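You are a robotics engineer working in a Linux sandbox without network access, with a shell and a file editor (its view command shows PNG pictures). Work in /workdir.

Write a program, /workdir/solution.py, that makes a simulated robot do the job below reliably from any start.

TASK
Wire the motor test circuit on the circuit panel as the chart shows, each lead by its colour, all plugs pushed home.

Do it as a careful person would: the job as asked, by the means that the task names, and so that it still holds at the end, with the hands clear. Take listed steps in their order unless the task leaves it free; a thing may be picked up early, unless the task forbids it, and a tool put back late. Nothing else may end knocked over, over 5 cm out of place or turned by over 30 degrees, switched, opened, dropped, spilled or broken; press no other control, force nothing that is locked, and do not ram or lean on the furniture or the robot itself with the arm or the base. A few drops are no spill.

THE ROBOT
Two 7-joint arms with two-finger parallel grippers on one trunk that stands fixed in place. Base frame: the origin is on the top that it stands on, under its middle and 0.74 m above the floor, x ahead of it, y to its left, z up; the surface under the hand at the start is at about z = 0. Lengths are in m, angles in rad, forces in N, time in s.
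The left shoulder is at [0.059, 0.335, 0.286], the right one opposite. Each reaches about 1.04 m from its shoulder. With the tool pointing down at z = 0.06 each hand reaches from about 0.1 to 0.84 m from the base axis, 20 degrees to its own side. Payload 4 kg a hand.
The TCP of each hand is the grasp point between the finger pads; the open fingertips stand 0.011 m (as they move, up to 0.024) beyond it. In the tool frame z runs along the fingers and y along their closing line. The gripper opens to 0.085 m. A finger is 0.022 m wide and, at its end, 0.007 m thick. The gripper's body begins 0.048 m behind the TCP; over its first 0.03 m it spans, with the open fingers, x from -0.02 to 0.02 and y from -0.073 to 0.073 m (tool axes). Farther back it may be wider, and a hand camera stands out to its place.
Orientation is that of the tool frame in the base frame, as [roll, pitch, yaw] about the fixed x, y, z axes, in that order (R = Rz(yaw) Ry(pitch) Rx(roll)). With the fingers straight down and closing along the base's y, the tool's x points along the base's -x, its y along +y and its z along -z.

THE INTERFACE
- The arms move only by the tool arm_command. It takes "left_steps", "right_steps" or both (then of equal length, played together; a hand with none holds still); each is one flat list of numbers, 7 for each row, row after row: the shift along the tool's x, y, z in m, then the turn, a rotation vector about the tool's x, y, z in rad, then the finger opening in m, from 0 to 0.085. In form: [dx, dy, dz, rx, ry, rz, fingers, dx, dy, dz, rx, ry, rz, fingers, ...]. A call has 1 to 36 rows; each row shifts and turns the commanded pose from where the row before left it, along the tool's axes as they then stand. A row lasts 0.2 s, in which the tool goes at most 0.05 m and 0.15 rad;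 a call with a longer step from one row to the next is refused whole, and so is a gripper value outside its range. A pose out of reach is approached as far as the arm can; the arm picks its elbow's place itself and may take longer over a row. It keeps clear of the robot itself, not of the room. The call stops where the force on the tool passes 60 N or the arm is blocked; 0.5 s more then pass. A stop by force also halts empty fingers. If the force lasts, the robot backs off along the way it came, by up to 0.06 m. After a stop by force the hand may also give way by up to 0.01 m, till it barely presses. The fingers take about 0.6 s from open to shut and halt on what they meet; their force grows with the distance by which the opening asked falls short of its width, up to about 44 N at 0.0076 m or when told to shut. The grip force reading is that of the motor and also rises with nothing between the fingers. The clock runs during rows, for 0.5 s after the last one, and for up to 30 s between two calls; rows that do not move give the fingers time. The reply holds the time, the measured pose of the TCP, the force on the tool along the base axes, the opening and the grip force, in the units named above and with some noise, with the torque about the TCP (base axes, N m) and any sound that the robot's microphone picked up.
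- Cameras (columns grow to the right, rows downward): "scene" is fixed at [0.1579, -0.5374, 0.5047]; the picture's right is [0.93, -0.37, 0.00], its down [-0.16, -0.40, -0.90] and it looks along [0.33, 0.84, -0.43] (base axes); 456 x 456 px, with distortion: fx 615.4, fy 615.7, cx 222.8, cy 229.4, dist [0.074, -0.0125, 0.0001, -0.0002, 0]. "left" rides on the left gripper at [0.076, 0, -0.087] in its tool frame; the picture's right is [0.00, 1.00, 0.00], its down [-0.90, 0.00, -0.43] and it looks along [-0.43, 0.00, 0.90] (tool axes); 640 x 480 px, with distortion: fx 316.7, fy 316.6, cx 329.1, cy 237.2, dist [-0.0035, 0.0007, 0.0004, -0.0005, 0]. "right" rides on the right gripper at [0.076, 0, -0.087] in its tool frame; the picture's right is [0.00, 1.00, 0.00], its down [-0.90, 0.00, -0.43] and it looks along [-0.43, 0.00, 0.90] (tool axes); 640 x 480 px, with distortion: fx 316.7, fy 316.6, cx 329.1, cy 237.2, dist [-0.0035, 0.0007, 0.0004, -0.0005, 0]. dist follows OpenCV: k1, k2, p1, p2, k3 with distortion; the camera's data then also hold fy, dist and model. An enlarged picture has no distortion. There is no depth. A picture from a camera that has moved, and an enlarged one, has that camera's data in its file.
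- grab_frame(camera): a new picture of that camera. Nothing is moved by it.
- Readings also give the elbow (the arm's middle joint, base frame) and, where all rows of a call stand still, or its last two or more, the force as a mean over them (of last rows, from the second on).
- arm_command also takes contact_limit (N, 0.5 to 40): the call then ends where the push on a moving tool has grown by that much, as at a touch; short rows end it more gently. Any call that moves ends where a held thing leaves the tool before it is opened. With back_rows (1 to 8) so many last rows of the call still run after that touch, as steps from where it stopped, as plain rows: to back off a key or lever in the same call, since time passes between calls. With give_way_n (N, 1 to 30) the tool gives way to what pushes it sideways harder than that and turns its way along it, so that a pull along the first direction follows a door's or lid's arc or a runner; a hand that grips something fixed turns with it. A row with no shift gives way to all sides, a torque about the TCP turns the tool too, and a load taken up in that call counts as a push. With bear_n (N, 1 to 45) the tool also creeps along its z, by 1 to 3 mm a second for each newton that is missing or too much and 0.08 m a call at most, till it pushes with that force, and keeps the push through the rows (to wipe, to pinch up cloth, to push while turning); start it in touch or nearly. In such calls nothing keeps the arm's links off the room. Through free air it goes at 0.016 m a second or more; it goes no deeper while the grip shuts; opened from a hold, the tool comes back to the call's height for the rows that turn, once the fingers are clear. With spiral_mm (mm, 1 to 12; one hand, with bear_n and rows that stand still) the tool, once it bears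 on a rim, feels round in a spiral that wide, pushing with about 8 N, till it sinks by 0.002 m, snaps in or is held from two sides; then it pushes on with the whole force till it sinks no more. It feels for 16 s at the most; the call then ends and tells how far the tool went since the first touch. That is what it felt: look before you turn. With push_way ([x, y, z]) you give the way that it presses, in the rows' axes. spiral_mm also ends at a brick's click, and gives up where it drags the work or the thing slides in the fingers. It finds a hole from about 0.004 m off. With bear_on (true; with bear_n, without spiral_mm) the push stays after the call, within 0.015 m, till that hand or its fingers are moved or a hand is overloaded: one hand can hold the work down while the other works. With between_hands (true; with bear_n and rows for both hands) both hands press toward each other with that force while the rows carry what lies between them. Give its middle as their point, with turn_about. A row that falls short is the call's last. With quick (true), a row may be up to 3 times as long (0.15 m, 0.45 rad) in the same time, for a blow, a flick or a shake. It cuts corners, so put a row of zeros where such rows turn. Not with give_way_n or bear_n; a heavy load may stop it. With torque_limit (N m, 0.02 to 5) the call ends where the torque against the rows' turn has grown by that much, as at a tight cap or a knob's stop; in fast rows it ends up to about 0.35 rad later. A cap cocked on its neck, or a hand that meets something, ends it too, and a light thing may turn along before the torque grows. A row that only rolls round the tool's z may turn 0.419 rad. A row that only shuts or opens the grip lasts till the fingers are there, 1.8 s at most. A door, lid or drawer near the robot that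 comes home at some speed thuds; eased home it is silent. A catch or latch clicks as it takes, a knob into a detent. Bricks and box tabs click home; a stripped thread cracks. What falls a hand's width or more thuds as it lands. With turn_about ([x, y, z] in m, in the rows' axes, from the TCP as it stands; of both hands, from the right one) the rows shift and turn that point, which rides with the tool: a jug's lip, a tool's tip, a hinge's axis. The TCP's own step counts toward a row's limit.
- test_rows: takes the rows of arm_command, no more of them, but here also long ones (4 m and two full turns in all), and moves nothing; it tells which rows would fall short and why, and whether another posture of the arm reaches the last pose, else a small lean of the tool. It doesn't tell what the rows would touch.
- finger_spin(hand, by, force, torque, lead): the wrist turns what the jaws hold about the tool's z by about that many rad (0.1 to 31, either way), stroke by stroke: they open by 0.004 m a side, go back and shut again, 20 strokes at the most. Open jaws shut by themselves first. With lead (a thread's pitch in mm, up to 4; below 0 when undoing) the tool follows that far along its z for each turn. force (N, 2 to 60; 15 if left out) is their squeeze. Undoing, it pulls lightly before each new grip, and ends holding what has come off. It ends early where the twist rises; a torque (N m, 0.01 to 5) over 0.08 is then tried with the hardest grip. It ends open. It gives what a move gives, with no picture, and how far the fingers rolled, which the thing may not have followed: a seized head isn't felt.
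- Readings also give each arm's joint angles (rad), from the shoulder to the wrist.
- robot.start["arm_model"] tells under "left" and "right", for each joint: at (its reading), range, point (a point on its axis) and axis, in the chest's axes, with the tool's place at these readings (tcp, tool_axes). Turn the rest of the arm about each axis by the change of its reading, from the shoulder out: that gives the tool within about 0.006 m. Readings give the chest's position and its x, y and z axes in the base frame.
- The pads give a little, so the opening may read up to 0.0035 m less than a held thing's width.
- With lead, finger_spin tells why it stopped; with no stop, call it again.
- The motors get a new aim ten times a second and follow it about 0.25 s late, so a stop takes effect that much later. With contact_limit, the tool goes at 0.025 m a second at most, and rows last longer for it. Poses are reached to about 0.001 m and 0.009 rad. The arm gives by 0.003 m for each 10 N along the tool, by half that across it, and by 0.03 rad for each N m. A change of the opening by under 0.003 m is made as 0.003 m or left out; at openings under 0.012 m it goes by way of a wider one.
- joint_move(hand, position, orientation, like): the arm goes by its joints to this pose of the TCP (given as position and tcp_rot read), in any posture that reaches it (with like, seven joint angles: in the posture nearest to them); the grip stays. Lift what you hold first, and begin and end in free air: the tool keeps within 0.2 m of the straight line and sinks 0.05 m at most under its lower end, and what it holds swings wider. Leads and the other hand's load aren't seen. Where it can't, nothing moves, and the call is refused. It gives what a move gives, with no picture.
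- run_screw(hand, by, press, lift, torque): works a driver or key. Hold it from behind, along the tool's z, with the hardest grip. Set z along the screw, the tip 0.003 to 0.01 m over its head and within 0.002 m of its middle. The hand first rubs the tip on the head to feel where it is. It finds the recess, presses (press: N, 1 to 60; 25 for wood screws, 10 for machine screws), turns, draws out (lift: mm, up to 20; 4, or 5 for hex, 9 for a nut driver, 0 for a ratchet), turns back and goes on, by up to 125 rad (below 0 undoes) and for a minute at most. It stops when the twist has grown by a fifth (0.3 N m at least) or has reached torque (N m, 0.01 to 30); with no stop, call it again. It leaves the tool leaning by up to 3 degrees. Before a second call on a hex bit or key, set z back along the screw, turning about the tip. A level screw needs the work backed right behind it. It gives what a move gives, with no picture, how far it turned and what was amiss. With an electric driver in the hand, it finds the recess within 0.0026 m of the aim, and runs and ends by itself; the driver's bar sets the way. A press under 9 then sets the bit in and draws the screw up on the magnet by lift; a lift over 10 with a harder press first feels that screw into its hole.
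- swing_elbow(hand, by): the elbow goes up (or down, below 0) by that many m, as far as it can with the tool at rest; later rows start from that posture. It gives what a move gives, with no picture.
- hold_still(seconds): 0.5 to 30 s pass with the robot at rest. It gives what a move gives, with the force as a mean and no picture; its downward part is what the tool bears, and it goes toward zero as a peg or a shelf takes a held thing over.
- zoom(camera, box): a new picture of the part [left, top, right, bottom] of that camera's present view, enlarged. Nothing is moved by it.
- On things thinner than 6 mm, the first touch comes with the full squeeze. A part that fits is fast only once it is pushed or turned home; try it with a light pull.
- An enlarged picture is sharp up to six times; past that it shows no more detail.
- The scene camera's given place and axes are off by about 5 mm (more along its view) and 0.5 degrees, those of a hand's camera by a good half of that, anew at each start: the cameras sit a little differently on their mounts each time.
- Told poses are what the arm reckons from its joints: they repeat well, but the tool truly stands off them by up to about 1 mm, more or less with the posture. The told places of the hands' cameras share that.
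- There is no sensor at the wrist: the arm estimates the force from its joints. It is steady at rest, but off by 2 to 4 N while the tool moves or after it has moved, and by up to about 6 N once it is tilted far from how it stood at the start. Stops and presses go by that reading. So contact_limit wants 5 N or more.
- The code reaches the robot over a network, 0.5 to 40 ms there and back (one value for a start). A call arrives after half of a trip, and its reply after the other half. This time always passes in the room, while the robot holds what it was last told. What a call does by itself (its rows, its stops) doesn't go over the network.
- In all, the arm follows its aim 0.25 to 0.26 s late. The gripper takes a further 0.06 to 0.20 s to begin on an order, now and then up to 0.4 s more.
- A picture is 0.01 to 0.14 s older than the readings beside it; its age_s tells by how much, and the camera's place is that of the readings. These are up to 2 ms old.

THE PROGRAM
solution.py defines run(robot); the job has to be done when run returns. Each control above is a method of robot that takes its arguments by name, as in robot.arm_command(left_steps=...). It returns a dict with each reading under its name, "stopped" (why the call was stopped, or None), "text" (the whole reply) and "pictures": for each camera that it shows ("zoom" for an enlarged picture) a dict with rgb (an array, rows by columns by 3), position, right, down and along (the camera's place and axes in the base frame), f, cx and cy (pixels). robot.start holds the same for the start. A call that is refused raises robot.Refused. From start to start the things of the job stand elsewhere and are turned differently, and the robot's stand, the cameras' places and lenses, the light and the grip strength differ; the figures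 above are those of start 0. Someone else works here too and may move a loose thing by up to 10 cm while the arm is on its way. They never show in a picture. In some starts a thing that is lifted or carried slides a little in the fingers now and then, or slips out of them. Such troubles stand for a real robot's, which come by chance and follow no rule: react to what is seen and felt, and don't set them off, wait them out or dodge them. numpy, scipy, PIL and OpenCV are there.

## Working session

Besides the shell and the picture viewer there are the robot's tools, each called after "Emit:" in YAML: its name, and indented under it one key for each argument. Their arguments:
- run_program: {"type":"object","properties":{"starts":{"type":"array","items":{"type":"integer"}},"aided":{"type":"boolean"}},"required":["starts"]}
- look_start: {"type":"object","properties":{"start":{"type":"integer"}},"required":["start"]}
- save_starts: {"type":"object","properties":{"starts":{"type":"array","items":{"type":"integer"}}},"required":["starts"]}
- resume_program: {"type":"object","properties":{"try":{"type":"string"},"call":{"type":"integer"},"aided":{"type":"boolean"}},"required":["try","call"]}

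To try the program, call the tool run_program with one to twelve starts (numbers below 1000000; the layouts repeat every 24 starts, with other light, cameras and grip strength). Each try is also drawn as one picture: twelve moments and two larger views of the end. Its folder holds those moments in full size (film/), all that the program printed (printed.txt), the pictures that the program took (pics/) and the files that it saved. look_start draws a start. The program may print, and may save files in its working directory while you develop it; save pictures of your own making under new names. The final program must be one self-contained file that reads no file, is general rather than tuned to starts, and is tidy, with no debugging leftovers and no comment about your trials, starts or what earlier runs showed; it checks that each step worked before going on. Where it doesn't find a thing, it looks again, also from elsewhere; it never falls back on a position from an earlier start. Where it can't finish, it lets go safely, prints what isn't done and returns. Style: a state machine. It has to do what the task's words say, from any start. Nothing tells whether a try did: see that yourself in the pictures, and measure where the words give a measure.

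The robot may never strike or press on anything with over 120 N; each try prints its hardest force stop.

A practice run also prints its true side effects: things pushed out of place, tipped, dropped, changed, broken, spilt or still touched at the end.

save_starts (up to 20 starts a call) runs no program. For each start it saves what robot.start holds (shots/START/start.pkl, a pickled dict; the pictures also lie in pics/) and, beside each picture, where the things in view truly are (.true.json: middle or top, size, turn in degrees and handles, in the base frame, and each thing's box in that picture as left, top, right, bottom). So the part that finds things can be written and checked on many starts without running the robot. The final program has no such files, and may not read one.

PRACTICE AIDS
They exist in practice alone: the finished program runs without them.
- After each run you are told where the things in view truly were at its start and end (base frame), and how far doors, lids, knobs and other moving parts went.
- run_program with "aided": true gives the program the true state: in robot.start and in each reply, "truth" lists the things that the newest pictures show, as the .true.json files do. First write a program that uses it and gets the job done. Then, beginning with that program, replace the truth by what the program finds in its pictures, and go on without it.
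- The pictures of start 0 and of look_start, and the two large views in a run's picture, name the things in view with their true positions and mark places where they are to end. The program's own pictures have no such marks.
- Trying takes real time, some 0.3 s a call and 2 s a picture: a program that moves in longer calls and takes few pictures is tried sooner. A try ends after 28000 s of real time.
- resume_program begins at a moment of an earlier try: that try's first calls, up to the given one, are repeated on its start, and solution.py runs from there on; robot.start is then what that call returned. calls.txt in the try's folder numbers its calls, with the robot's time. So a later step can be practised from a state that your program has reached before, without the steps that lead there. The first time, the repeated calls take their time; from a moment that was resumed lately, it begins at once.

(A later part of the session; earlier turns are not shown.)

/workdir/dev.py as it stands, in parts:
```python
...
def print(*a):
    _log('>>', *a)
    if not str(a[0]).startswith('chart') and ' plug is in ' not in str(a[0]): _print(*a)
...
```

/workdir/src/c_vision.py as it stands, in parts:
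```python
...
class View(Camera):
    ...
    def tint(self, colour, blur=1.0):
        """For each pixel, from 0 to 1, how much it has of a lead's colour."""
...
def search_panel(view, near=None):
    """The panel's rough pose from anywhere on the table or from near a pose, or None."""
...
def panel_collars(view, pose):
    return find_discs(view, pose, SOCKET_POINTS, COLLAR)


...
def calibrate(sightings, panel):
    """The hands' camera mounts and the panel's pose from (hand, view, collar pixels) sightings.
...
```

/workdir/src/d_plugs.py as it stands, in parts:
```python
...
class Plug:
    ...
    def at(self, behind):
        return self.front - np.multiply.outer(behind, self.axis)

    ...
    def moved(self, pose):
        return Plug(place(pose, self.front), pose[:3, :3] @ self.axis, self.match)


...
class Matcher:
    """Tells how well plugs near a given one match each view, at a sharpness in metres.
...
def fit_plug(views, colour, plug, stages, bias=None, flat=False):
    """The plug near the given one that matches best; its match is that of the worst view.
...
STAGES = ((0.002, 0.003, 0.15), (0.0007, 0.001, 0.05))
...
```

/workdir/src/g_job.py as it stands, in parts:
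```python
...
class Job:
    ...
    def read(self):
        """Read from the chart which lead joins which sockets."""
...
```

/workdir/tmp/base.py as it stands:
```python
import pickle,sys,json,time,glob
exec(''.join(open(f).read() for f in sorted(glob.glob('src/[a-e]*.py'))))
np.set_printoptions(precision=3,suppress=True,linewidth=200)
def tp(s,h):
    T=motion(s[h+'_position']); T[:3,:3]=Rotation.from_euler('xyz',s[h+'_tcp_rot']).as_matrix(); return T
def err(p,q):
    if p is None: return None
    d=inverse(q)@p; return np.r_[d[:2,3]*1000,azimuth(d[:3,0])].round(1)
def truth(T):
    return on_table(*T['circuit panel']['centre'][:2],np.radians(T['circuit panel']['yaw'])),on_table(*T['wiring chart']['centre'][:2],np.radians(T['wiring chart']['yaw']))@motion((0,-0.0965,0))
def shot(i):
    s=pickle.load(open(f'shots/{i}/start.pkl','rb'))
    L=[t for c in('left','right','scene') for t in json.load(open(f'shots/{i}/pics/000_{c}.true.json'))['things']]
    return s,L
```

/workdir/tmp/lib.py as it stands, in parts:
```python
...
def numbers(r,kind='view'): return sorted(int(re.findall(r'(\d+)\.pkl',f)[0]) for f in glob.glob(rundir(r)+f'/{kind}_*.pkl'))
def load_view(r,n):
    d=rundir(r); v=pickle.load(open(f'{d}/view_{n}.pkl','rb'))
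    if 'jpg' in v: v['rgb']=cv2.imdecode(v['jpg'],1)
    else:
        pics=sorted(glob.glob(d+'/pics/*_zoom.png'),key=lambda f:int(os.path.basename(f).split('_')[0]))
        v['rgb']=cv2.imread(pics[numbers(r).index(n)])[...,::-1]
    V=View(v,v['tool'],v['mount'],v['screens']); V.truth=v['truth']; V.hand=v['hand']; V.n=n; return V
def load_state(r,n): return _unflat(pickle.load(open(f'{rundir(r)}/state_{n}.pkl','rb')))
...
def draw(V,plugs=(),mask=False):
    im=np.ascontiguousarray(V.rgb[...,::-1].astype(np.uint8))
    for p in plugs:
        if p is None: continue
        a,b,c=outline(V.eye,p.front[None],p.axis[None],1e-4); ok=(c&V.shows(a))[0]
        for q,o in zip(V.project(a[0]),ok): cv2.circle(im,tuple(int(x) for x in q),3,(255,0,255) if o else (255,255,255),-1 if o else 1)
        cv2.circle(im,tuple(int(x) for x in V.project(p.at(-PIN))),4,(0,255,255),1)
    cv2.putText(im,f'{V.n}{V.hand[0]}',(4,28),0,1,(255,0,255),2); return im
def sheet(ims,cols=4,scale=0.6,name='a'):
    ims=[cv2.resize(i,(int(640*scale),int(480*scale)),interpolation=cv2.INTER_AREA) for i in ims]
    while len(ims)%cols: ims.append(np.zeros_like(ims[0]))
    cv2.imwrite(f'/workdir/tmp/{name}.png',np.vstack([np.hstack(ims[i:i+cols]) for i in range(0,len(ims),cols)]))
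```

```bash
cd /workdir; cat runs/012_start5/log.txt | cut -c1-220; cat tmp/t5.py; cat tmp/fake.py
```

```text
SURVEY #0 t=0
CALIBRATE #4 t=3
   make room right
   cal rms 0.10 [10, 10, 10, 10, 10, 10]
READ #19 t=38
   make room left
>> chart: red BATTERY + to SWITCH 2; yellow SWITCH 1 to METER +; green BATTERY - to MOTOR -; blue METER - to MOTOR +
WATCH #24 t=52
   yellow SWITCH 1 [0.204 0.122 0.005] az -177 el 2 m 0.57 ('left', 1, 10, 0, 0, 0.007) True {'r': 2, 'y': 2, 'g': 2, 'b': 2}
PICK #29 t=68
HAND_OVER #36 t=87
   meet [0.36  0.113 0.191] (0, 20)
   held [-3.2 21.7] ang 77 moved [ 0.3 -0.9] 4 m 0.48 w 11.2 err [-0.1 -0.   0. ] tilt 29/64
   meet [0.36  0.116 0.188] (0, 10)
   held [-3.4 21.9] ang 77 moved [-0.3  0.2] 1 m 0.50 w 10.8 err [ 0.5 -0.2 -0.1] tilt 39/53
INSERT #51 t=110
   held [ 4.2 37.9] ang 10 moved [ 1.6 -0.2] 0 m 0.56 w 10.8 err [-1.2  0.7  1. ] tilt 90/3
  #60 arm_command: stopped in row 4 (right hand): it sank and bears again, or i ['the right tool went since the first touch: [-0.0003, 0.001, -0.0087]']
  #61 arm_command:  []
   home True cam 155 [-0.2  0.4 -1.2] F [-1.9 -2.4 27.9]
>> insert: the right hand did not arrive (it fell short)
RECOVER #63 t=130
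WATCH #65 t=132
   yellow METER + [0.194 0.072 0.009] az 135 el -47 m 0.45 ('right', 1, 20, 0, 0, 0.007) True {'r': 2, 'y': 1, 'g': 2, 'b': 2}
   cpu 9
PICK #70 t=140
   make room left
>> pick: the way to the plug is not free
RECOVER #71 t=151
WATCH #73 t=153
   yellow METER + [0.193 0.072 0.009] az 135 el -47 m 0.46 ('right', -1, 20, 0, 0, 0.007) True {'r': 2, 'y': 1, 'g': 2, 'b': 2}
PICK #77 t=157
   make room left
>> pick: the way to the plug is not free
RECOVER #78 t=161
WATCH #80 t=163
   yellow METER + [0.195 0.071 0.011] az 145 el -55 m 0.39 ('right', 1, 20, 0, 0, 0.022) False {'r': 2, 'y': 1, 'g': 2, 'b': 2}
PICK #85 t=168
LAY_DOWN #91 t=182
WATCH #95 t=192
   yellow METER + [0.358 0.127 0.006] az 75 el -0 m 0.56 ('left', 1, 0, 0, 0, 0.007) True {'r': 2, 'y': 1, 'g': 2, 'b': 2}
PICK #99 t=195
   make room right
>> pick: the fingers have no room beside the plug
RECOVER #102 t=204
WATCH #105 t=207
   yellow METER + [0.357 0.127 0.006] az 75 el -0 m 0.55 ('left', 1, 10, 0, 0, 0.007) True {'r': 2, 'y': 1, 'g': 2, 'b': 2}
PICK #110 t=214
   make room right
HAND_OVER #117 t=229
   meet [0.36  0.074 0.189] (0, 20)
   held [-5.5 20.4] ang 77 moved [-0.8 -0.8] 3 m 0.50 w 10.8 err [-0.  -0.8  0.8] tilt 29/65
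   meet [0.36  0.118 0.186] (0, 10)
   held [-5.3 19.6] ang 81 moved [ 0.2 -0.7] 4 m 0.48 w 10.8 err [ 0.3 -0.6  0.8] tilt 35/57
   meet [0.36  0.119 0.184] (0, 20)
   held [-5.3 19.6] ang 82 moved [-0.  -0.1] 1 m 0.50 w 10.8 err [ 0.8 -0.5  0.7] tilt 39/53
INSERT #134 t=248
   held [ 4.8 35.9] ang 23 moved [ 0.6 -0.1] 3 m 0.47 w 10.8 err [-0.   0.2  0.1] tilt 86/3
  #143 arm_command: stopped in row 4 (right hand): it sank and bears again, or i ['the right tool went since the first touch: [0.0008, -0.0002, -0.0115]', 'heard: snap']
   home True cam -25 [-0.3  0.1  0.5] F [0.5 0.1 2. ]
>> yellow plug is in METER +
WATCH #145 t=266
   green BATTERY - [0.445 0.072 0.006] az -173 el 1 m 0.57 ('left', 1, 10, 0, 0, 0.007) True {'r': 2, 'g': 2, 'b': 2}
   cpu 18
PICK #150 t=276
HAND_OVER #157 t=310
   meet [0.36  0.153 0.189] (0, 20)
>> hand_over: the green plug is not seen in the fingers
RECOVER #162 t=321
LAY_DOWN #165 t=326
WATCH #169 t=334
   blue METER - [0.293 0.196 0.005] az -142 el -0 m 0.64 ('left', 1, 0, 0, 0, 0.007) True {'r': 2, 'g': 2, 'b': 2}
PICK #173 t=339
HAND_OVER #180 t=357
   meet [0.36  0.116 0.187] (0, 20)
>> hand_over: the blue plug is not seen in the fingers
RECOVER #184 t=366
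LAY_DOWN #187 t=370
WATCH #191 t=379
   blue METER - [0.287 0.151 0.005] az 127 el -0 m 0.58 ('left', 1, 0, 0, -10, 0.007) True {'r': 2, 'g': 2, 'b': 2}
PICK #196 t=386
   make room right
HAND_OVER #203 t=401
   meet [0.36  0.116 0.187] (0, 20)
   held [-4.3 20.1] ang 88 moved [-0.6  0. ] 2 m 0.42 w 10.8 err [ 0.8 -0.4  0.5] tilt 27/65
INSERT #213 t=414
>> insert: the blue plug is not seen in the fingers
RECOVER #218 t=422
LAY_DOWN #219 t=423
   make room left
   cpu 8
WATCH #224 t=445
   blue METER - [0.269 0.138 0.006] az -170 el 0 m 0.59 ('left', 1, 0, 0, 0, 0.007) True {'r': 2, 'g': 1, 'b': 2}
PICK #228 t=450
   make room right
HAND_OVER #236 t=473
   meet [0.36  0.116 0.187] (0, 20)
   held [-3.8 19.8] ang 88 moved [-0.3 -0.5] 2 m 0.37 w 10.8 err [ 0.5 -0.7  1. ] tilt 27/65
INSERT #247 t=493
>> insert: the blue plug is not seen in the fingers
RECOVER #252 t=501
LAY_DOWN #253 t=502
   make room left
WATCH #258 t=520
   blue METER - [0.289 0.116 0.005] az 7 el 0 m 0.62 ('left', 1, 0, 0, 0, 0.007) True {'r': 2, 'g': 2, 'b': 2}
PICK #263 t=526
HAND_OVER #269 t=540
   meet [0.36  0.116 0.187] (0, 20)
   held [-3.7 20.1] ang 89 moved [ 0.3 -0.9] 1 m 0.43 w 10.8 err [ 0.  -0.5  0.6] tilt 26/65
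INSERT #279 t=554
>> insert: the blue plug is not seen in the fingers
RECOVER #284 t=562
LAY_DOWN #285 t=563
   make room left
WATCH #290 t=581
   blue METER - [0.33  0.249 0.005] az 126 el -0 m 0.61 ('left', 1, 0, 0, 0, 0.007) True {'r': 2, 'g': 2, 'b': 2}
PICK #295 t=588
HAND_OVER #301 t=600
   meet [0.36  0.116 0.187] (0, 20)
   held [-3.6 19.8] ang 89 moved [ 0.5 -1.1] 1 m 0.45 w 10.8 err [ 0.1 -0.6  0.5] tilt 26/64
INSERT #311 t=612
>> insert: the blue plug is not seen in the fingers
RECOVER #316 t=620
LAY_DOWN #317 t=621
   make room left
WATCH #322 t=640
   blue METER - [0.325 0.097 0.005] az -165 el -1 m 0.62 ('left', 1, 0, 0, 0, 0.007) True {'r': 2, 'g': 2, 'b': 2}
PICK #326 t=646
HAND_OVER #333 t=666
   meet [0.36  0.116 0.187] (0, 20)
   held [-4.  20.3] ang 88 moved [-0.  -0.2] 2 m 0.39 w 10.8 err [ 0.6 -0.4  0.8] tilt 27/64
INSERT #343 t=684
>> insert: the blue plug is not seen in the fingers
RECOVER #348 t=692
LAY_DOWN #349 t=693
   make room left
WATCH #354 t=711
  #355 swing_elbow: stopped (right hand): the arm was blocked (upper arm on some []
  #357 arm_command: stopped in row 2 (right hand): the arm was blocked (upper ar []
   blue METER - [0.325 0.097 0.005] az -165 el -1 m 0.62 ('left', 1, 0, 0, 0, 0.007) True {'r': 2, 'g': 2, 'b': 2}
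>> watch: the right hand did not arrive (stopped in row 2 (right hand): the arm was blocked (upper arm on something outside); the commanded pose is now the measured one)
RECOVER #357 t=716
WATCH #359 t=718
  #361 arm_command: stopped in row 2 (right hand): the arm was blocked (upper ar []
   blue METER - [0.325 0.097 0.005] az -165 el -1 m 0.62 ('left', 1, 0, 0, 0, 0.007) True {'r': 2, 'g': 2, 'b': 2}
>> watch: the right hand did not arrive (stopped in row 2 (right hand): the arm was blocked (upper arm on something outside); the commanded pose is now the measured one)
RECOVER #361 t=721
WATCH #363 t=723
  #365 arm_command: stopped in row 2 (right hand): the arm was blocked (upper ar []
   blue METER - [0.325 0.097 0.005] az -165 el -1 m 0.62 ('left', 1, 0, 0, 0, 0.007) True {'r': 2, 'g': 2, 'b': 2}
>> watch: the right hand did not arrive (stopped in row 2 (right hand): the arm was blocked (upper arm on something outside); the commanded pose is now the measured one)
RECOVER #365 t=725
WATCH #367 t=727
  #369 arm_command: stopped in row 2 (right hand): the arm was blocked (upper ar []
   blue METER - [0.325 0.097 0.005] az -165 el -1 m 0.62 ('left', 1, 0, 0, 0, 0.007) True {'r': 2, 'g': 2, 'b': 2}
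>> watch: the right hand did not arrive (stopped in row 2 (right hand): the arm was blocked (upper arm on something outside); the commanded pose is now the measured one)
RECOVER #369 t=730
  #372 arm_command: stopped in row 3 (right hand): the arm was blocked (upper ar []
  #373 arm_command: stopped in row 3 (right hand): the arm was blocked (upper ar []
WATCH #373 t=734
  #375 arm_command: stopped in row 2 (right hand): the arm was blocked (upper ar []
   blue METER - [0.325 0.097 0.005] az -165 el -1 m 0.62 ('left', 1, 0, 0, 0, 0.007) True {'r': 2, 'g': 2, 'b': 2}
>> watch: the right hand did not arrive (stopped in row 2 (right hand): the arm was blocked (upper arm on something outside); the commanded pose is now the measured one)
RECOVER #375 t=736
  #378 arm_command: stopped in row 2 (right hand): the arm was blocked (upper ar []
  #379 arm_command: stopped in row 3 (right hand): the arm was blocked (upper ar []
WATCH #379 t=740
  #381 arm_command: stopped in row 2 (right hand): the arm was blocked (upper ar []
   blue METER - [0.325 0.097 0.005] az -165 el -1 m 0.62 ('left', 1, 0, 0, 0, 0.007) True {'r': 2, 'g': 2, 'b': 2}
>> watch: the right hand did not arrive (stopped in row 2 (right hand): the arm was blocked (upper arm on something outside); the commanded pose is now the measured one)
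RECOVER #381 t=742
  #384 arm_command: stopped in row 2 (right hand): the arm was blocked (upper ar []
  #385 arm_command: stopped in row 2 (right hand): the arm was blocked (upper ar []
WATCH #385 t=746
  #387 arm_command: stopped in row 2 (right hand): the arm was blocked (upper ar []
   blue METER - [0.325 0.097 0.005] az -165 el -1 m 0.62 ('left', 1, 0, 0, 0, 0.007) True {'r': 2, 'g': 2, 'b': 2}
>> watch: the right hand did not arrive (stopped in row 2 (right hand): the arm was blocked (upper arm on something outside); the commanded pose is now the measured one)
RECOVER #387 t=749
  #390 arm_command: stopped in row 2 (right hand): the arm was blocked (upper ar []
  #391 arm_command: stopped in row 3 (right hand): the arm was blocked (upper ar []
WATCH #391 t=752
  #393 arm_command: stopped in row 2 (right hand): the arm was blocked (upper ar []
   blue METER - [0.325 0.097 0.005] az -165 el -1 m 0.62 ('left', 1, 0, 0, 0, 0.007) True {'r': 2, 'g': 2, 'b': 2}
>> watch: the right hand did not arrive (stopped in row 2 (right hand): the arm was blocked (upper arm on something outside); the commanded pose is now the measured one)
RECOVER #393 t=755
  #396 arm_command: stopped in row 2 (right hand): the arm was blocked (upper ar []
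  #397 arm_command: stopped in row 2 (right hand): the arm was blocked (upper ar []
WATCH #397 t=759
  #399 arm_command: stopped in row 2 (right hand): the arm was blocked (upper ar []
   blue METER - [0.325 0.097 0.005] az -165 el -1 m 0.62 ('left', 1, 0, 0, 0, 0.007) True {'r': 2, 'g': 2, 'b': 2}
>> watch: the right hand did not arrive (stopped in row 2 (right hand): the arm was blocked (upper arm on something outside); the commanded pose is now the measured one)
RECOVER #399 t=761
  #402 arm_command: stopped in row 2 (right hand): the arm was blocked (upper ar []
  #403 arm_command: stopped in row 3 (right hand): the arm was blocked (upper ar []
WATCH #403 t=765
  #405 arm_command: stopped in row 2 (right hand): the arm was blocked (upper ar []
   blue METER - [0.325 0.097 0.005] az -165 el -1 m 0.62 ('left', 1, 0, 0, 0, 0.007) True {'r': 2, 'g': 2, 'b': 2}
>> watch: the right hand did not arrive (stopped in row 2 (right hand): the arm was blocked (upper arm on something outside); the commanded pose is now the measured one)
RECOVER #405 t=768
  #408 arm_command: stopped in row 3 (right hand): the arm was blocked (upper ar []
  #409 arm_command: stopped in row 2 (right hand): the arm was blocked (upper ar []
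WATCH #409 t=771
  #411 arm_command: stopped in row 2 (right hand): the arm was blocked (upper ar []
   blue METER - [0.325 0.097 0.005] az -165 el -1 m 0.62 ('left', 1, 0, 0, 0, 0.007) True {'r': 2, 'g': 2, 'b': 2}
>> watch: the right hand did not arrive (stopped in row 2 (right hand): the arm was blocked (upper arm on something outside); the commanded pose is now the measured one)
RECOVER #411 t=774
  #414 arm_command: stopped in row 3 (right hand): the arm was blocked (upper ar []
  #415 arm_command: stopped in row 3 (right hand): the arm was blocked (upper ar []
WATCH #415 t=778
  #417 arm_command: stopped in row 2 (right hand): the arm was blocked (upper ar []
   blue METER - [0.325 0.097 0.005] az -165 el -1 m 0.62 ('left', 1, 0, 0, 0, 0.007) True {'r': 2, 'g': 2, 'b': 2}
>> watch: the right hand did not arrive (stopped in row 2 (right hand): the arm was blocked (upper arm on something outside); the commanded pose is now the measured one)
RECOVER #417 t=780
  #420 arm_command: stopped in row 3 (right hand): the arm was blocked (upper ar []
  #421 arm_command: stopped in row 3 (right hand): the arm was blocked (upper ar []
WATCH #421 t=784
  #423 arm_command: stopped in row 2 (right hand): the arm was blocked (upper ar []
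   blue METER - [0.325 0.097 0.005] az -165 el -1 m 0.62 ('left', 1, 0, 0, 0, 0.007) True {'r': 2, 'g': 2, 'b': 2}
>> watch: the right hand did not arrive (stopped in row 2 (right hand): the arm was blocked (upper arm on something outside); the commanded pose is now the measured one)
RECOVER #423 t=787
  #426 arm_command: stopped in row 3 (right hand): the arm was blocked (upper ar []
  #427 arm_command: stopped in row 3 (right hand): the arm was blocked (upper ar []
WATCH #427 t=790
  #429 arm_command: stopped in row 3 (right hand): the arm was blocked (upper ar []
   blue METER - [0.325 0.097 0.005] az -165 el -1 m 0.62 ('left', 1, 0, 0, 0, 0.007) True {'r': 2, 'g': 2, 'b': 2}
>> watch: the right hand did not arrive (stopped in row 3 (right hand): the arm was blocked (upper arm on something outside); the commanded pose is now the measured one)
RECOVER #429 t=793
  #432 arm_command: stopped in row 3 (right hand): the arm was blocked (upper ar []
  #433 arm_command: stopped in row 3 (right hand): the arm was blocked (upper ar []
WATCH #433 t=797
  #435 arm_command: stopped in row 2 (right hand): the arm was blocked (upper ar []
   blue METER - [0.325 0.097 0.005] az -165 el -1 m 0.62 ('left', 1, 0, 0, 0, 0.007) True {'r': 2, 'g': 2, 'b': 2}
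>> watch: the right hand did not arrive (stopped in row 2 (right hand): the arm was blocked (upper arm on something outside); the commanded pose is now the measured one)
RECOVER #435 t=800
  #438 arm_command: stopped in row 3 (right hand): the arm was blocked (upper ar []
  #439 arm_command: stopped in row 3 (right hand): the arm was blocked (upper ar []
WATCH #439 t=803
  #441 arm_command: stopped in row 2 (right hand): the arm was blocked (upper ar []
   blue METER - [0.325 0.097 0.005] az -165 el -1 m 0.62 ('left', 1, 0, 0, 0, 0.007) True {'r': 2, 'g': 2, 'b': 2}
>> watch: the right hand did not arrive (stopped in row 2 (right hand): the arm was blocked (upper arm on something outside); the commanded pose is now the measured one)
RECOVER #441 t=806
  #444 arm_command: stopped in row 3 (right hand): the arm was blocked (upper ar []
  #445 arm_command: stopped in row 3 (right hand): the arm was blocked (upper ar []
WATCH #445 t=810
  #447 arm_command: stopped in row 2 (right hand): the arm was blocked (upper ar []
   blue METER - [0.325 0.097 0.005] az -165 el -1 m 0.62 ('left', 1, 0, 0, 0, 0.007) True {'r': 2, 'g': 2, 'b': 2}
>> watch: the right hand did not arrive (stopped in row 2 (right hand): the arm was blocked (upper arm on something outside); the commanded pose is now the measured one)
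RECOVER #447 t=812
  #450 arm_command: stopped in row 3 (right hand): the arm was blocked (upper ar []
  #451 arm_command: stopped in row 3 (right hand): the arm was blocked (upper ar []
WATCH #451 t=816
  #453 arm_command: stopped in row 2 (right hand): the arm was blocked (upper ar []
   blue METER - [0.325 0.097 0.005] az -165 el -1 m 0.62 ('left', 1, 0, 0, 0, 0.007) True {'r': 2, 'g': 2, 'b': 2}
>> watch: the right hand did not arrive (stopped in row 2 (right hand): the arm was blocked (upper arm on something outside); the commanded pose is now the measured one)
RECOVER #453 t=819
  #456 arm_command: stopped in row 3 (right hand): the arm was blocked (upper ar []
  #457 arm_command: stopped in row 3 (right hand): the arm was blocked (upper ar []
WATCH #457 t=823
  #459 arm_command: stopped in row 2 (right hand): the arm was blocked (upper ar []
   blue METER - [0.325 0.097 0.005] az -165 el -1 m 0.62 ('left', 1, 0, 0, 0, 0.007) True {'r': 2, 'g': 2, 'b': 2}
>> watch: the right hand did not arrive (stopped in row 2 (right hand): the arm was blocked (upper arm on something outside); the commanded pose is now the measured one)
RECOVER #459 t=825
  #462 arm_command: stopped in row 3 (right hand): the arm was blocked (upper ar []
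  #463 arm_command: stopped in row 3 (right hand): the arm was blocked (upper ar []
WATCH #463 t=829
  #465 arm_command: stopped in row 2 (right hand): the arm was blocked (upper ar []
   blue METER - [0.325 0.097 0.005] az -165 el -1 m 0.62 ('left', 1, 0, 0, 0, 0.007) True {'r': 2, 'g': 2, 'b': 2}
>> watch: the right hand did not arrive (stopped in row 2 (right hand): the arm was blocked (upper arm on something outside); the commanded pose is now the measured one)
>> not done: red in BATTERY +, red in SWITCH 2, green in BATTERY -, green in MOTOR -, blue in METER -, blue in MOTOR +
exec(open('/workdir/tmp/lib.py').read())
ims=[]
for r,st,ns in(('012:0',38,(41,42)),('012:0',48,(52,53)),('012:0',70,(73,74)),('012:5',180,(183,184))):
    job=load_job(r,st); V=[load_view(r,n) for n in ns]; c=job.errand.colour
    e=job.held.moved([v for v in V if v.hand==job.holder][0].tool)
    p=fit_plug(V,c,e,STAGES); M=Matcher(V,c,p,0.0007)
    T=[t for v in V for t in v.truth if t['name']==c+' plug' and np.linalg.norm(t['centre']-e.middle)<0.02]
    print(r,st,M(p.front[None],p.axis[None]).ravel(),(p.front-e.front)*1000,angle_between(p.axis,e.axis),[((p.at(0.0095)-t['centre'])*1000).round(1) for t in T[:1]])
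    for v in V:
        ims.append(draw(v,[p])); t=v.tint(c); v.rgb=np.dstack([t*255]*3); ims.append(draw(v,[e]))
sheet(ims,4,0.6)
import pickle,sys,json,time,glob,copy
exec('\n\n'.join(open(f).read() for f in sorted(glob.glob('src/*.py'))))
np.set_printoptions(precision=3,suppress=True,linewidth=200)
src=open('tmp/base.py').read(); exec(src[src.index('def tp'):])
WALLS={0:(.695,.709),1:(.743,.658),2:(.695,.709),3:(.685,.703),4:(.44,.66),5:(.44,.66),6:(.742,.664),7:(.69,.715),8:(.694,.712),9:(.799,.697),10:(.44,.66),11:(.449,.658),12:(.699,.706),13:(.745,.661),14:(.692,.718),15:(.695,.709),16:(.738,.661),17:(.74,.664),18:(.683,.72),19:(.691,.715),20:(.695,.649),21:(.747,.652),22:(.795,.703),23:(.443,.655)}
class Fake:
    class Refused(Exception): pass
    def __init__(s,start): s.start=start; s.r={k:copy.deepcopy(v) for k,v in start.items() if k!='pictures'}; s.r['stopped']=None; s.r['text']='snap'; s.rig=None; s.rows=0
    def arm_command(s,**kw):
        h='left' if 'left_steps' in kw else 'right'; R=np.reshape(kw[h+'_steps'],(-1,7)); T=tp(s.r,h); P=[]
        if (np.linalg.norm(R[:,:3],axis=1)>0.05).any() or (np.linalg.norm(R[:,3:6],axis=1)>0.15).any(): raise s.Refused('step')
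        for r in R: T=T@motion(r[:3],r[3:6]); P.append(T)
        if 'bear_n' in kw: T=shifted(T,-0.011*UP); P.append(T)
        s.rows+=len(R)+2.5
        f=s.rig.arms[h].follow(np.array(s.r[h+'_joint angles']),P); s.r=dict(s.r); s.r['stopped']=None if f else 'fake: cannot follow'
        if f: s.r[h+'_joint angles']=f[0]; s.r[h+'_position']=T[:3,3]; s.r[h+'_tcp_rot']=Rotation.from_matrix(T[:3,:3]).as_euler('xyz')
        s.r[h+'_gripper_width']=max(R[-1,6],0.011); s.r['t']=s.rows*0.2
        return s.r
    def swing_elbow(s,hand,by):
        arm=s.rig.arms[hand]; q=np.array(s.r[hand+'_joint angles']); T=tp(s.r,hand)
        for _ in range(80):
            tool,p,ax=arm.forward(q); J=np.vstack([np.cross(ax,tool[:3,3]-p).T,ax.T]); n=np.linalg.svd(J)[2][-1]
            d=np.cross(ax[:3],p[3]-p[:3])[:,2]@n[:3]
            if abs(d)<0.003: break
            f=arm.follow(q+0.03*np.sign(d)*n,[T])
            if not f or (f[0]<arm.low+0.07).any() or (f[0]>arm.high-0.07).any(): break
            q=f[0]
        s.r=dict(s.r); s.r[hand+'_joint angles']=q; return s.r
WIRING={'red':['BATTERY +','SWITCH 2'],'yellow':['SWITCH 1','METER +'],'blue':['METER -','MOTOR +'],'green':['MOTOR -','BATTERY -']}
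def setup(i):
    s,L=shot(i); f=Fake(s); job=Job(f); f.rig=job.rig
    job.room.panel,job.room.chart=truth({t['name']:t for t in L}); job.room.walls={'left':(heading(90),WALLS[i][0]),'back':(heading(0),WALLS[i][1])}
    job.wiring=WIRING; plugs={c:[] for c in WIRING}
    for t in L:
        if t['name'].endswith(' plug'):
            a=heading(t['yaw']-90); a=a if a[0]<0 else -a; p=Plug(np.array([*t['centre'][:2],0.0055])+0.0095*a,a); c=t['name'].split()[0]
            if all(np.linalg.norm(p.front-q.front)>0.003 for q in plugs[c]): plugs[c].append(p)
    for h in OTHER: job.rig.grip(h,NARROW)
    return job,plugs
if __name__=='__main__':
  for i in map(int,sys.argv[1:]):
    job,plugs=setup(i); rig=job.rig; rng=np.random.default_rng(i); out=[]; t0=time.process_time()
    Rig.look=lambda *a: None; Job.crowding=lambda *a: 0; Job.relocate_panel=lambda *a: True
    Job.measure_held=lambda s,f: s.held.moved(s.rig.pose(s.holder))
    def find_plugs(v,c,room,known=(),near=None): return list(plugs[c])
    tv=Rig.__dict__.get('_tv') or Rig.take_view; Rig._tv=tv
    def tv2(s,h,*a):
        r=tv(s,h,*a)
        if not r: out.append('noview-'+h[0])
        return r
    Rig.take_view=tv2
    for hand,tops in (("right",(180,90,0)),("left",(90,0,-90))):
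        if np.linalg.norm(rig.pose(OTHER[hand])[:2,3]-job.room.panel[:2,3])<0.3: rig.make_room(OTHER[hand],job.room.panel[:3,3])
        for top in tops:
            rig.take_view(hand,job.socket_points,-UP,0.27,heading(top)); out.append('%.0f'%azimuth(rig.pose(hand)[:3,0]))
    rel=Job.__dict__.get('_rel') or Job.release; Job._rel=rel
    def release(s):
        e=s.errand; p=s.held.moved(rig.pose(s.holder)); plugs[e.colour][:]=[q for q in plugs[e.colour] if q is not e.plug]
        if e.socket not in s.seated:
            a=heading(azimuth(p.axis)); plugs[e.colour].append(Plug(p.front*(1,1,0)+0.0055*UP,a))
        elif len(s.open_sockets(e.colour))==1:
            while 1:
                az=rng.normal(85,20); P=s.room.socket(e.socket)*(1,1,0)+rng.uniform(0.17,0.28)*heading(az)+0.0055*UP
                if s.room.ground_distance(P[None]+0.04*UP)[0]>0.035 and s.room.side_distance(P[None])[0]>0.02: break
            plugs[e.colour][:]=[Plug(P,heading(az+rng.normal(20,35)))]
        rel(s)
    Job.release=release
    P=print; print=lambda *a: None
    state=job.watch; n=0
    while state and n<60:
        n+=1
        try:
            nm=state.__name__; state=state(); e=job.errand
            if nm=='watch' and state==job.pick: p=e.pinch; out.append('%s%s(%s%+d,%d,%d,%d)'%(e.colour[0],'' if e.direct else '*',p.hand[0],p.side,p.lean,p.roll,p.skew))
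        except Trouble as t:
            out.append('!%s:%s'%(nm,t)); state=job.recover
            if nm=='watch': break
    print=P; print(i,len(job.seated),'t=%.0f cpu=%.0f'%(rig.reading['t'],time.process_time()-t0),*out,flush=True)
```

View /workdir/start0/pics/000_scene.png

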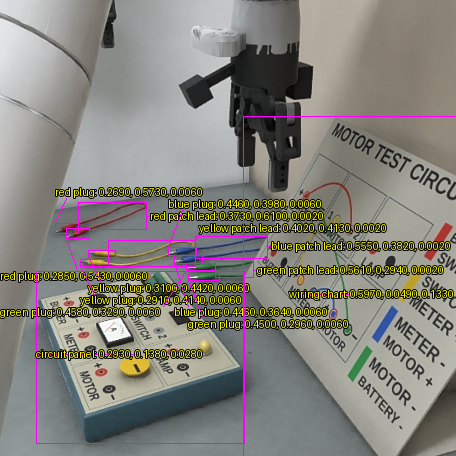

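```bash
cd /workdir; export OMP_NUM_THREADS=1 OPENBLAS_NUM_THREADS=1; python tmp/t5.py; cat tmp/t6.py
```

```text
012:0 38 [0.769 0.384] [-2.843 -1.569  3.671] 6.92802387193801 [array([-2.6, -3.5,  5.6])]
012:0 48 [0.72  0.679] [ 2.351 -1.386 -5.122] 2.4806853465467036 [array([-0.6, -1.6,  1.1])]
012:0 70 [0.813 0.337] [-2.364 -0.261  0.252] 5.5131722761656246 [array([-2.1, -0.9,  2.2])]
012:5 180 [0.787 0.527] [0.603 0.286 0.39 ] 3.9915841968687227 [array([ 0.6, -0.2,  0.9])]
exec(open('/workdir/tmp/lib.py').read())
for r,held in(('012:0',((42,'green'),(52,'green'),(74,'green'))),('012:5',((162,'green'),(184,'blue'),(55,'yellow'),(138,'yellow')))):
    ns=numbers(r)[2:8]; V=[load_view(r,n) for n in ns]; st=load_state(r,numbers(r,'state')[2]); P=st['job']['room'].panel
    S=[(v.hand,v,panel_collars(v,search_panel(v,P))) for v in V]
    m,p,rms=calibrate(S,P); print(rms*1000)
    E=np.array([place(inverse(p),v.at_height(px,FACE))[:,:2]-SOCKET_POINTS[:,:2] for h,v,px in S])*1000; print(np.nanmean(E,0).T.round(2))
    for h in m:
        for mm in(st['mount'][h],m[h]): d=inverse(CAMERA)@mm; print(h,d[:3,3]*1000,np.degrees(turn_of(d[:3,:3])))
    for n,c in held:
        v=load_view(r,n); o=[]
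        for mm in(st['mount'][v.hand],m[v.hand]):
            v.pose=v.tool@mm; ctr=np.array([-0.008,0,0.019]) if v.hand=='left' else np.array([0.001,0,0.03])
            ys=np.arange(-12,12,0.1); t=v.sample(v.tint(c),place(v.tool,ctr+np.outer(ys,(0,MM,0)))[None])[0]>0.3
            o.append((ys[t].min()+ys[t].max())/2)
        print(n,v.hand,np.round(o,2))
```

View /workdir/tmp/a.png

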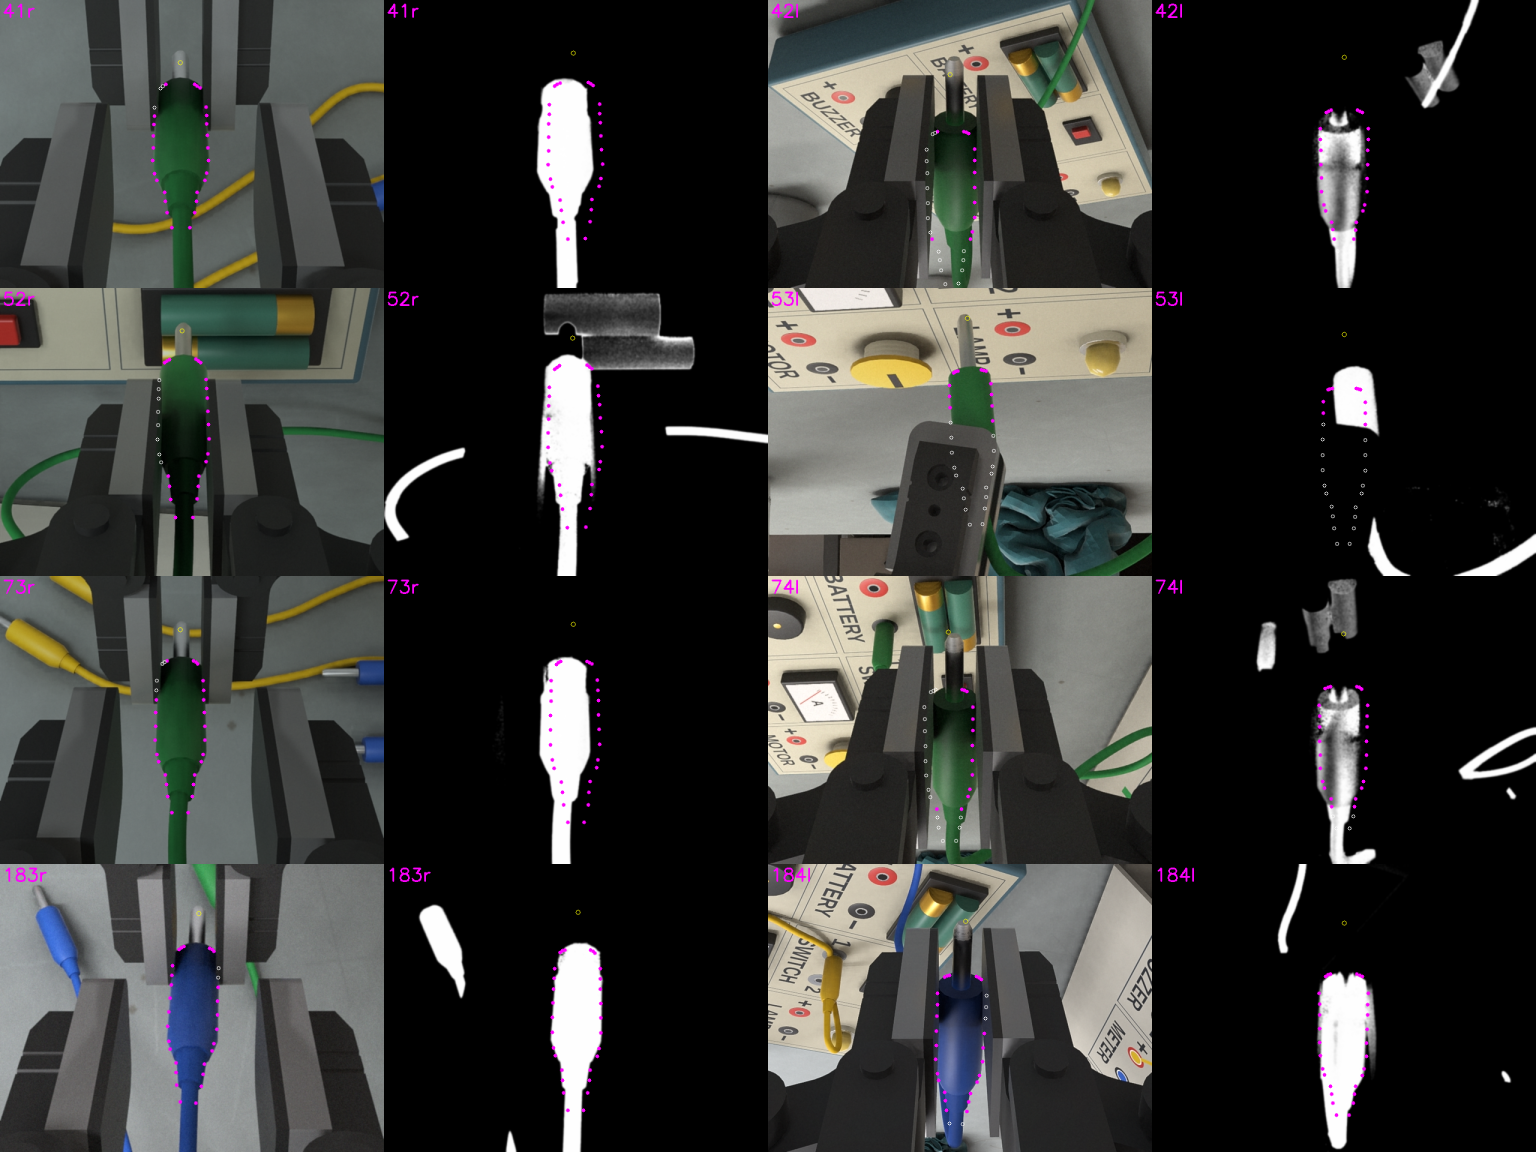

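```bash
cd /workdir; export OMP_NUM_THREADS=1 OPENBLAS_NUM_THREADS=1; cat > tmp/t8.py <<'E'
exec(open('/workdir/tmp/lib.py').read())
for r in ('012:0','012:5'):
    N=numbers(r); ns=N[2:8]; V=[load_view(r,n) for n in ns]; SN=numbers(r,'state'); st=load_state(r,SN[2]); P=st['job']['room'].panel
    m,p,rms=calibrate([(v.hand,v,panel_collars(v,search_panel(v,P))) for v in V],P)
    for a,b in zip(SN,SN[1:]+[9999]):
        s=load_state(r,a)
        if s['state'] not in('hand_over','insert') or (r=='012:0' and a>230 and a<490): continue
        ns=[n for n in N if a<n<=b]; ns=ns[:2] if s['state']=='hand_over' else ns[-2:]
        if len(ns)<2: continue
        j=s['job']; V=[load_view(r,n) for n in ns]; c=j['errand'].colour
        for v in V: v.pose=v.tool@m[v.hand]
        tool=[v for v in V if v.hand==j['holder']][0].tool
        e=j['held'].moved(tool)
        p=fit_plug(V,c,e,STAGES); M=Matcher(V,c,p,0.0007)
        T=[t for v in V for t in v.truth if t['name']==c+' plug' and np.linalg.norm(t['centre']-e.middle)<0.02]
        R=tool[:3,:3].T
        print(r,a,s['state'][:4],c[0],M(p.front[None],p.axis[None]).ravel().round(2),'moved',(R@(p.front-e.front)*1000).round(1),'err fit/prior',*[(R@(q.at(0.0095)-t['centre'])*1000).round(1) for t in T[:1] for q in (p,e)],'tilt fit/prior/true',*['%.0f'%np.degrees(np.arccos(abs(q.axis[2]))) for q in (p,e)],T and T[0].get('tilt'))
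E
python tmp/t8.py
```

```text
012:0 38 hand g [ 0.8 -0. ] moved [-2.  -1.3 -0.7] err fit/prior [-4.4 -0.2 -1.3] [-2.5  0.9  0.2] tilt fit/prior/true 60 65 62
012:0 48 inse g [0.71 0.6 ] moved [-2.2  0.2  6.1] err fit/prior [-0.5  0.2 -0.5] [ 2.2 -0.  -6.7] tilt fit/prior/true 4 0 5
012:0 70 hand g [0.77 0.08] moved [ 0.9 -1.2  1.6] err fit/prior [-0.6 -0.8  0.6] [-1.5  0.3 -0.6] tilt fit/prior/true 62 65 63
012:0 92 hand g [0.81 0.14] moved [ 2.7 -0.8  1.2] err fit/prior [-0.4 -0.1  1.1] [-3.   0.6  0. ] tilt fit/prior/true 64 65 64
012:0 113 hand g [0.8  0.07] moved [ 1.  -0.9  1.1] err fit/prior [-0.9  0.2  1.1] [-1.9  1.   0.3] tilt fit/prior/true 63 65 64
012:0 136 hand g [0.79 0.14] moved [ 0.4 -0.9  0.7] err fit/prior [-0.8  0.2  0.5] [-1.3  1.  -0.1] tilt fit/prior/true 65 65 65
012:0 158 hand g [0.81 0.12] moved [ 0.8 -1.   1.2] err fit/prior [-0.7 -0.8  1.1] [-1.5 -0.   0.4] tilt fit/prior/true 62 65 62
012:0 179 hand g [0.79 0.04] moved [ 0.1 -0.5  1.5] err fit/prior [-1.2 -0.1  1.2] [-1.5  0.5  1.2] tilt fit/prior/true 56 65 56
012:0 209 hand g [0.79 0.09] moved [ 0.1 -0.9 -0. ] err fit/prior [-0.8 -0.5  1. ] [-0.9  0.5  0.8] tilt fit/prior/true 67 65 67
012:0 507 hand g [0.73 0.04] moved [-0.6 -1.2 -1.4] err fit/prior [-2.7 -0.6 -1.3] [-2.1  0.5 -0.3] tilt fit/prior/true 67 65 65
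012:0 601 hand g [0.78 0.12] moved [ 2.9 -0.7 -1. ] err fit/prior [-0.   0.2  0.9] [-2.8  0.9  1.4] tilt fit/prior/true 68 65 69
012:0 631 hand g [0.77 0.16] moved [ 0.  -0.8 -0.3] err fit/prior [-2.3 -0.1 -1.6] [-2.5  0.7 -0.7] tilt fit/prior/true 61 65 63
012:5 36 hand y [0.83 0.51] moved [ 0.3  0.4 -0.7] err fit/prior [-0.1 -0.3  0.5] [-0.5 -0.5  1.4] tilt fit/prior/true 63 65 64
012:5 51 inse y [0.7  0.72] moved [ 1.1  0.3 -0.5] err fit/prior [ 0.6  0.1 -1.6] [-0.4 -0.1 -1.1] tilt fit/prior/true 1 0 3
012:5 117 hand y [0.83 0.52] moved [-0.9  0.1 -0.5] err fit/prior [-1.2 -0.2 -0. ] [-0.3 -0.4  0.9] tilt fit/prior/true 62 65 65
012:5 134 inse y [0.47 0.79] moved [-0.   0.4 -0.4] err fit/prior [-0.8 -0.3 -0.3] [-0.3 -0.3 -0.1] tilt fit/prior/true 4 1 3
012:5 157 hand g [0.72 0.15] moved [1.  0.3 1. ] err fit/prior [-0.4  0.2  0.1] [-1.6  0.  -0. ] tilt fit/prior/true 60 65 63
012:5 180 hand b [0.79 0.59] moved [-0.   0.4  0. ] err fit/prior [-0.7  0.4 -0.2] [-0.7  0.3  0.3] tilt fit/prior/true 61 65 64
012:5 203 hand b [0.78 0.63] moved [-0.8  0.2  0.4] err fit/prior [-0.8  0.6  0.2] [0.  0.1 0.1] tilt fit/prior/true 63 65 65
012:5 213 inse b [0.49 0.76] moved [-0.8 -0.2  0. ] err fit/prior [ 0.5  0.8 -1. ] [ 0.1  0.7 -0.7] tilt fit/prior/true 7 0 3
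012:5 236 hand b [0.78 0.65] moved [-0.4 -0.1 -0. ] err fit/prior [-1.1  0.3 -0.2] [-0.8  0.4  0.2] tilt fit/prior/true 63 65 65
012:5 247 inse b [0.26 0.8 ] moved [ 0.5  0.1 -0. ] err fit/prior [-1.  -0.1 -0.6] [-0.9 -0.3 -0.8] tilt fit/prior/true 4 0 5
012:5 269 hand b [0.75 0.72] moved [ 0.2  0.2 -0.5] err fit/prior [-0.8 -0.1  0.1] [-1.  -0.2  0.8] tilt fit/prior/true 64 65 65
012:5 279 inse b [0.21 0.41] moved [ 0.3  0.3 -0.1] err fit/prior [-1.4 -0.2  0.5] [-0.3 -0.3 -0. ] tilt fit/prior/true 10 1 2
012:5 301 hand b [0.61 0.64] moved [ 0.4  0.4 -0.6] err fit/prior [-0.9 -0.1  0.2] [-1.3 -0.6  1.1] tilt fit/prior/true 64 65 64
012:5 311 inse b [0.57 0.74] moved [-1.4  0.   0.7] err fit/prior [ 0.2 -0.  -1.2] [ 0.6 -0.1 -1.6] tilt fit/prior/true 5 1 1
012:5 333 hand b [0.7  0.61] moved [-0.2  0.6  0.3] err fit/prior [-0.8  0.4 -0.2] [-0.7  0.  -0.1] tilt fit/prior/true 63 65 64
012:5 343 inse b [0.22 0.79] moved [-0.3  0.1 -0.1] err fit/prior [-0.2  0.4 -1. ] [-0.1  0.2 -0.8] tilt fit/prior/true 1 0 2
```

```bash
cd /workdir; export OMP_NUM_THREADS=1 OPENBLAS_NUM_THREADS=1; cat > tmp/t9.py <<'E'
exec(open('/workdir/tmp/lib.py').read())
ims=[]
for r,n,c in (('012:0',74,'green'),('012:5',162,'green'),('012:5',251,'blue'),('012:5',283,'blue')):
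    n=min(numbers(r),key=lambda k:abs(k-n)); v=load_view(r,n); ims.append(draw(v))
    sm=cv2.GaussianBlur(v.rgb,(0,0),1.5); h,s,V=cv2.split(cv2.cvtColor(sm,cv2.COLOR_RGB2HSV))
    ims.append(cv2.applyColorMap(np.clip(s*255,0,255).astype(np.uint8),cv2.COLORMAP_JET))
    ims.append(cv2.applyColorMap((h/360*255).astype(np.uint8),cv2.COLORMAP_HSV))
    ims.append(np.dstack([(v.tint(c)*255).astype(np.uint8)]*3))
    print(n,[(int(h[y,315]),round(float(s[y,315]),2),int(V[y,315])) for y in range(150,450,30)], 'finger',sm[250,220].round(),sm[380,150].round())
sheet(ims,4,0.6)
E
python tmp/t9.py
```

```text
74 [(55, 0.08, 24), (59, 0.13, 26), (124, 0.5, 44), (126, 0.46, 37), (124, 0.42, 50), (123, 0.43, 67), (126, 0.48, 82), (127, 0.51, 89), (129, 0.57, 89), (128, 0.6, 78)] finger [89. 87. 83.] [36. 35. 34.]
162 [(345, 0.09, 15), (130, 0.56, 32), (133, 0.57, 24), (131, 0.42, 51), (129, 0.35, 73), (131, 0.36, 93), (131, 0.36, 101), (130, 0.39, 106), (132, 0.52, 96), (133, 0.53, 94)] finger [81. 82. 83.] [38. 38. 39.]
251 [(222, 0.53, 76), (225, 0.51, 65), (225, 0.46, 48), (225, 0.47, 33), (224, 0.52, 25), (218, 0.57, 21), (231, 0.74, 16), (223, 0.73, 19), (225, 0.69, 26), (222, 0.58, 45)] finger [35. 33. 30.] [31. 30. 27.]
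283 [(222, 0.51, 82), (223, 0.48, 71), (221, 0.47, 50), (220, 0.48, 39), (224, 0.42, 32), (222, 0.46, 24), (221, 0.74, 20), (222, 0.8, 19), (230, 0.79, 15), (223, 0.77, 27)] finger [53. 50. 45.] [33. 32. 30.]
```

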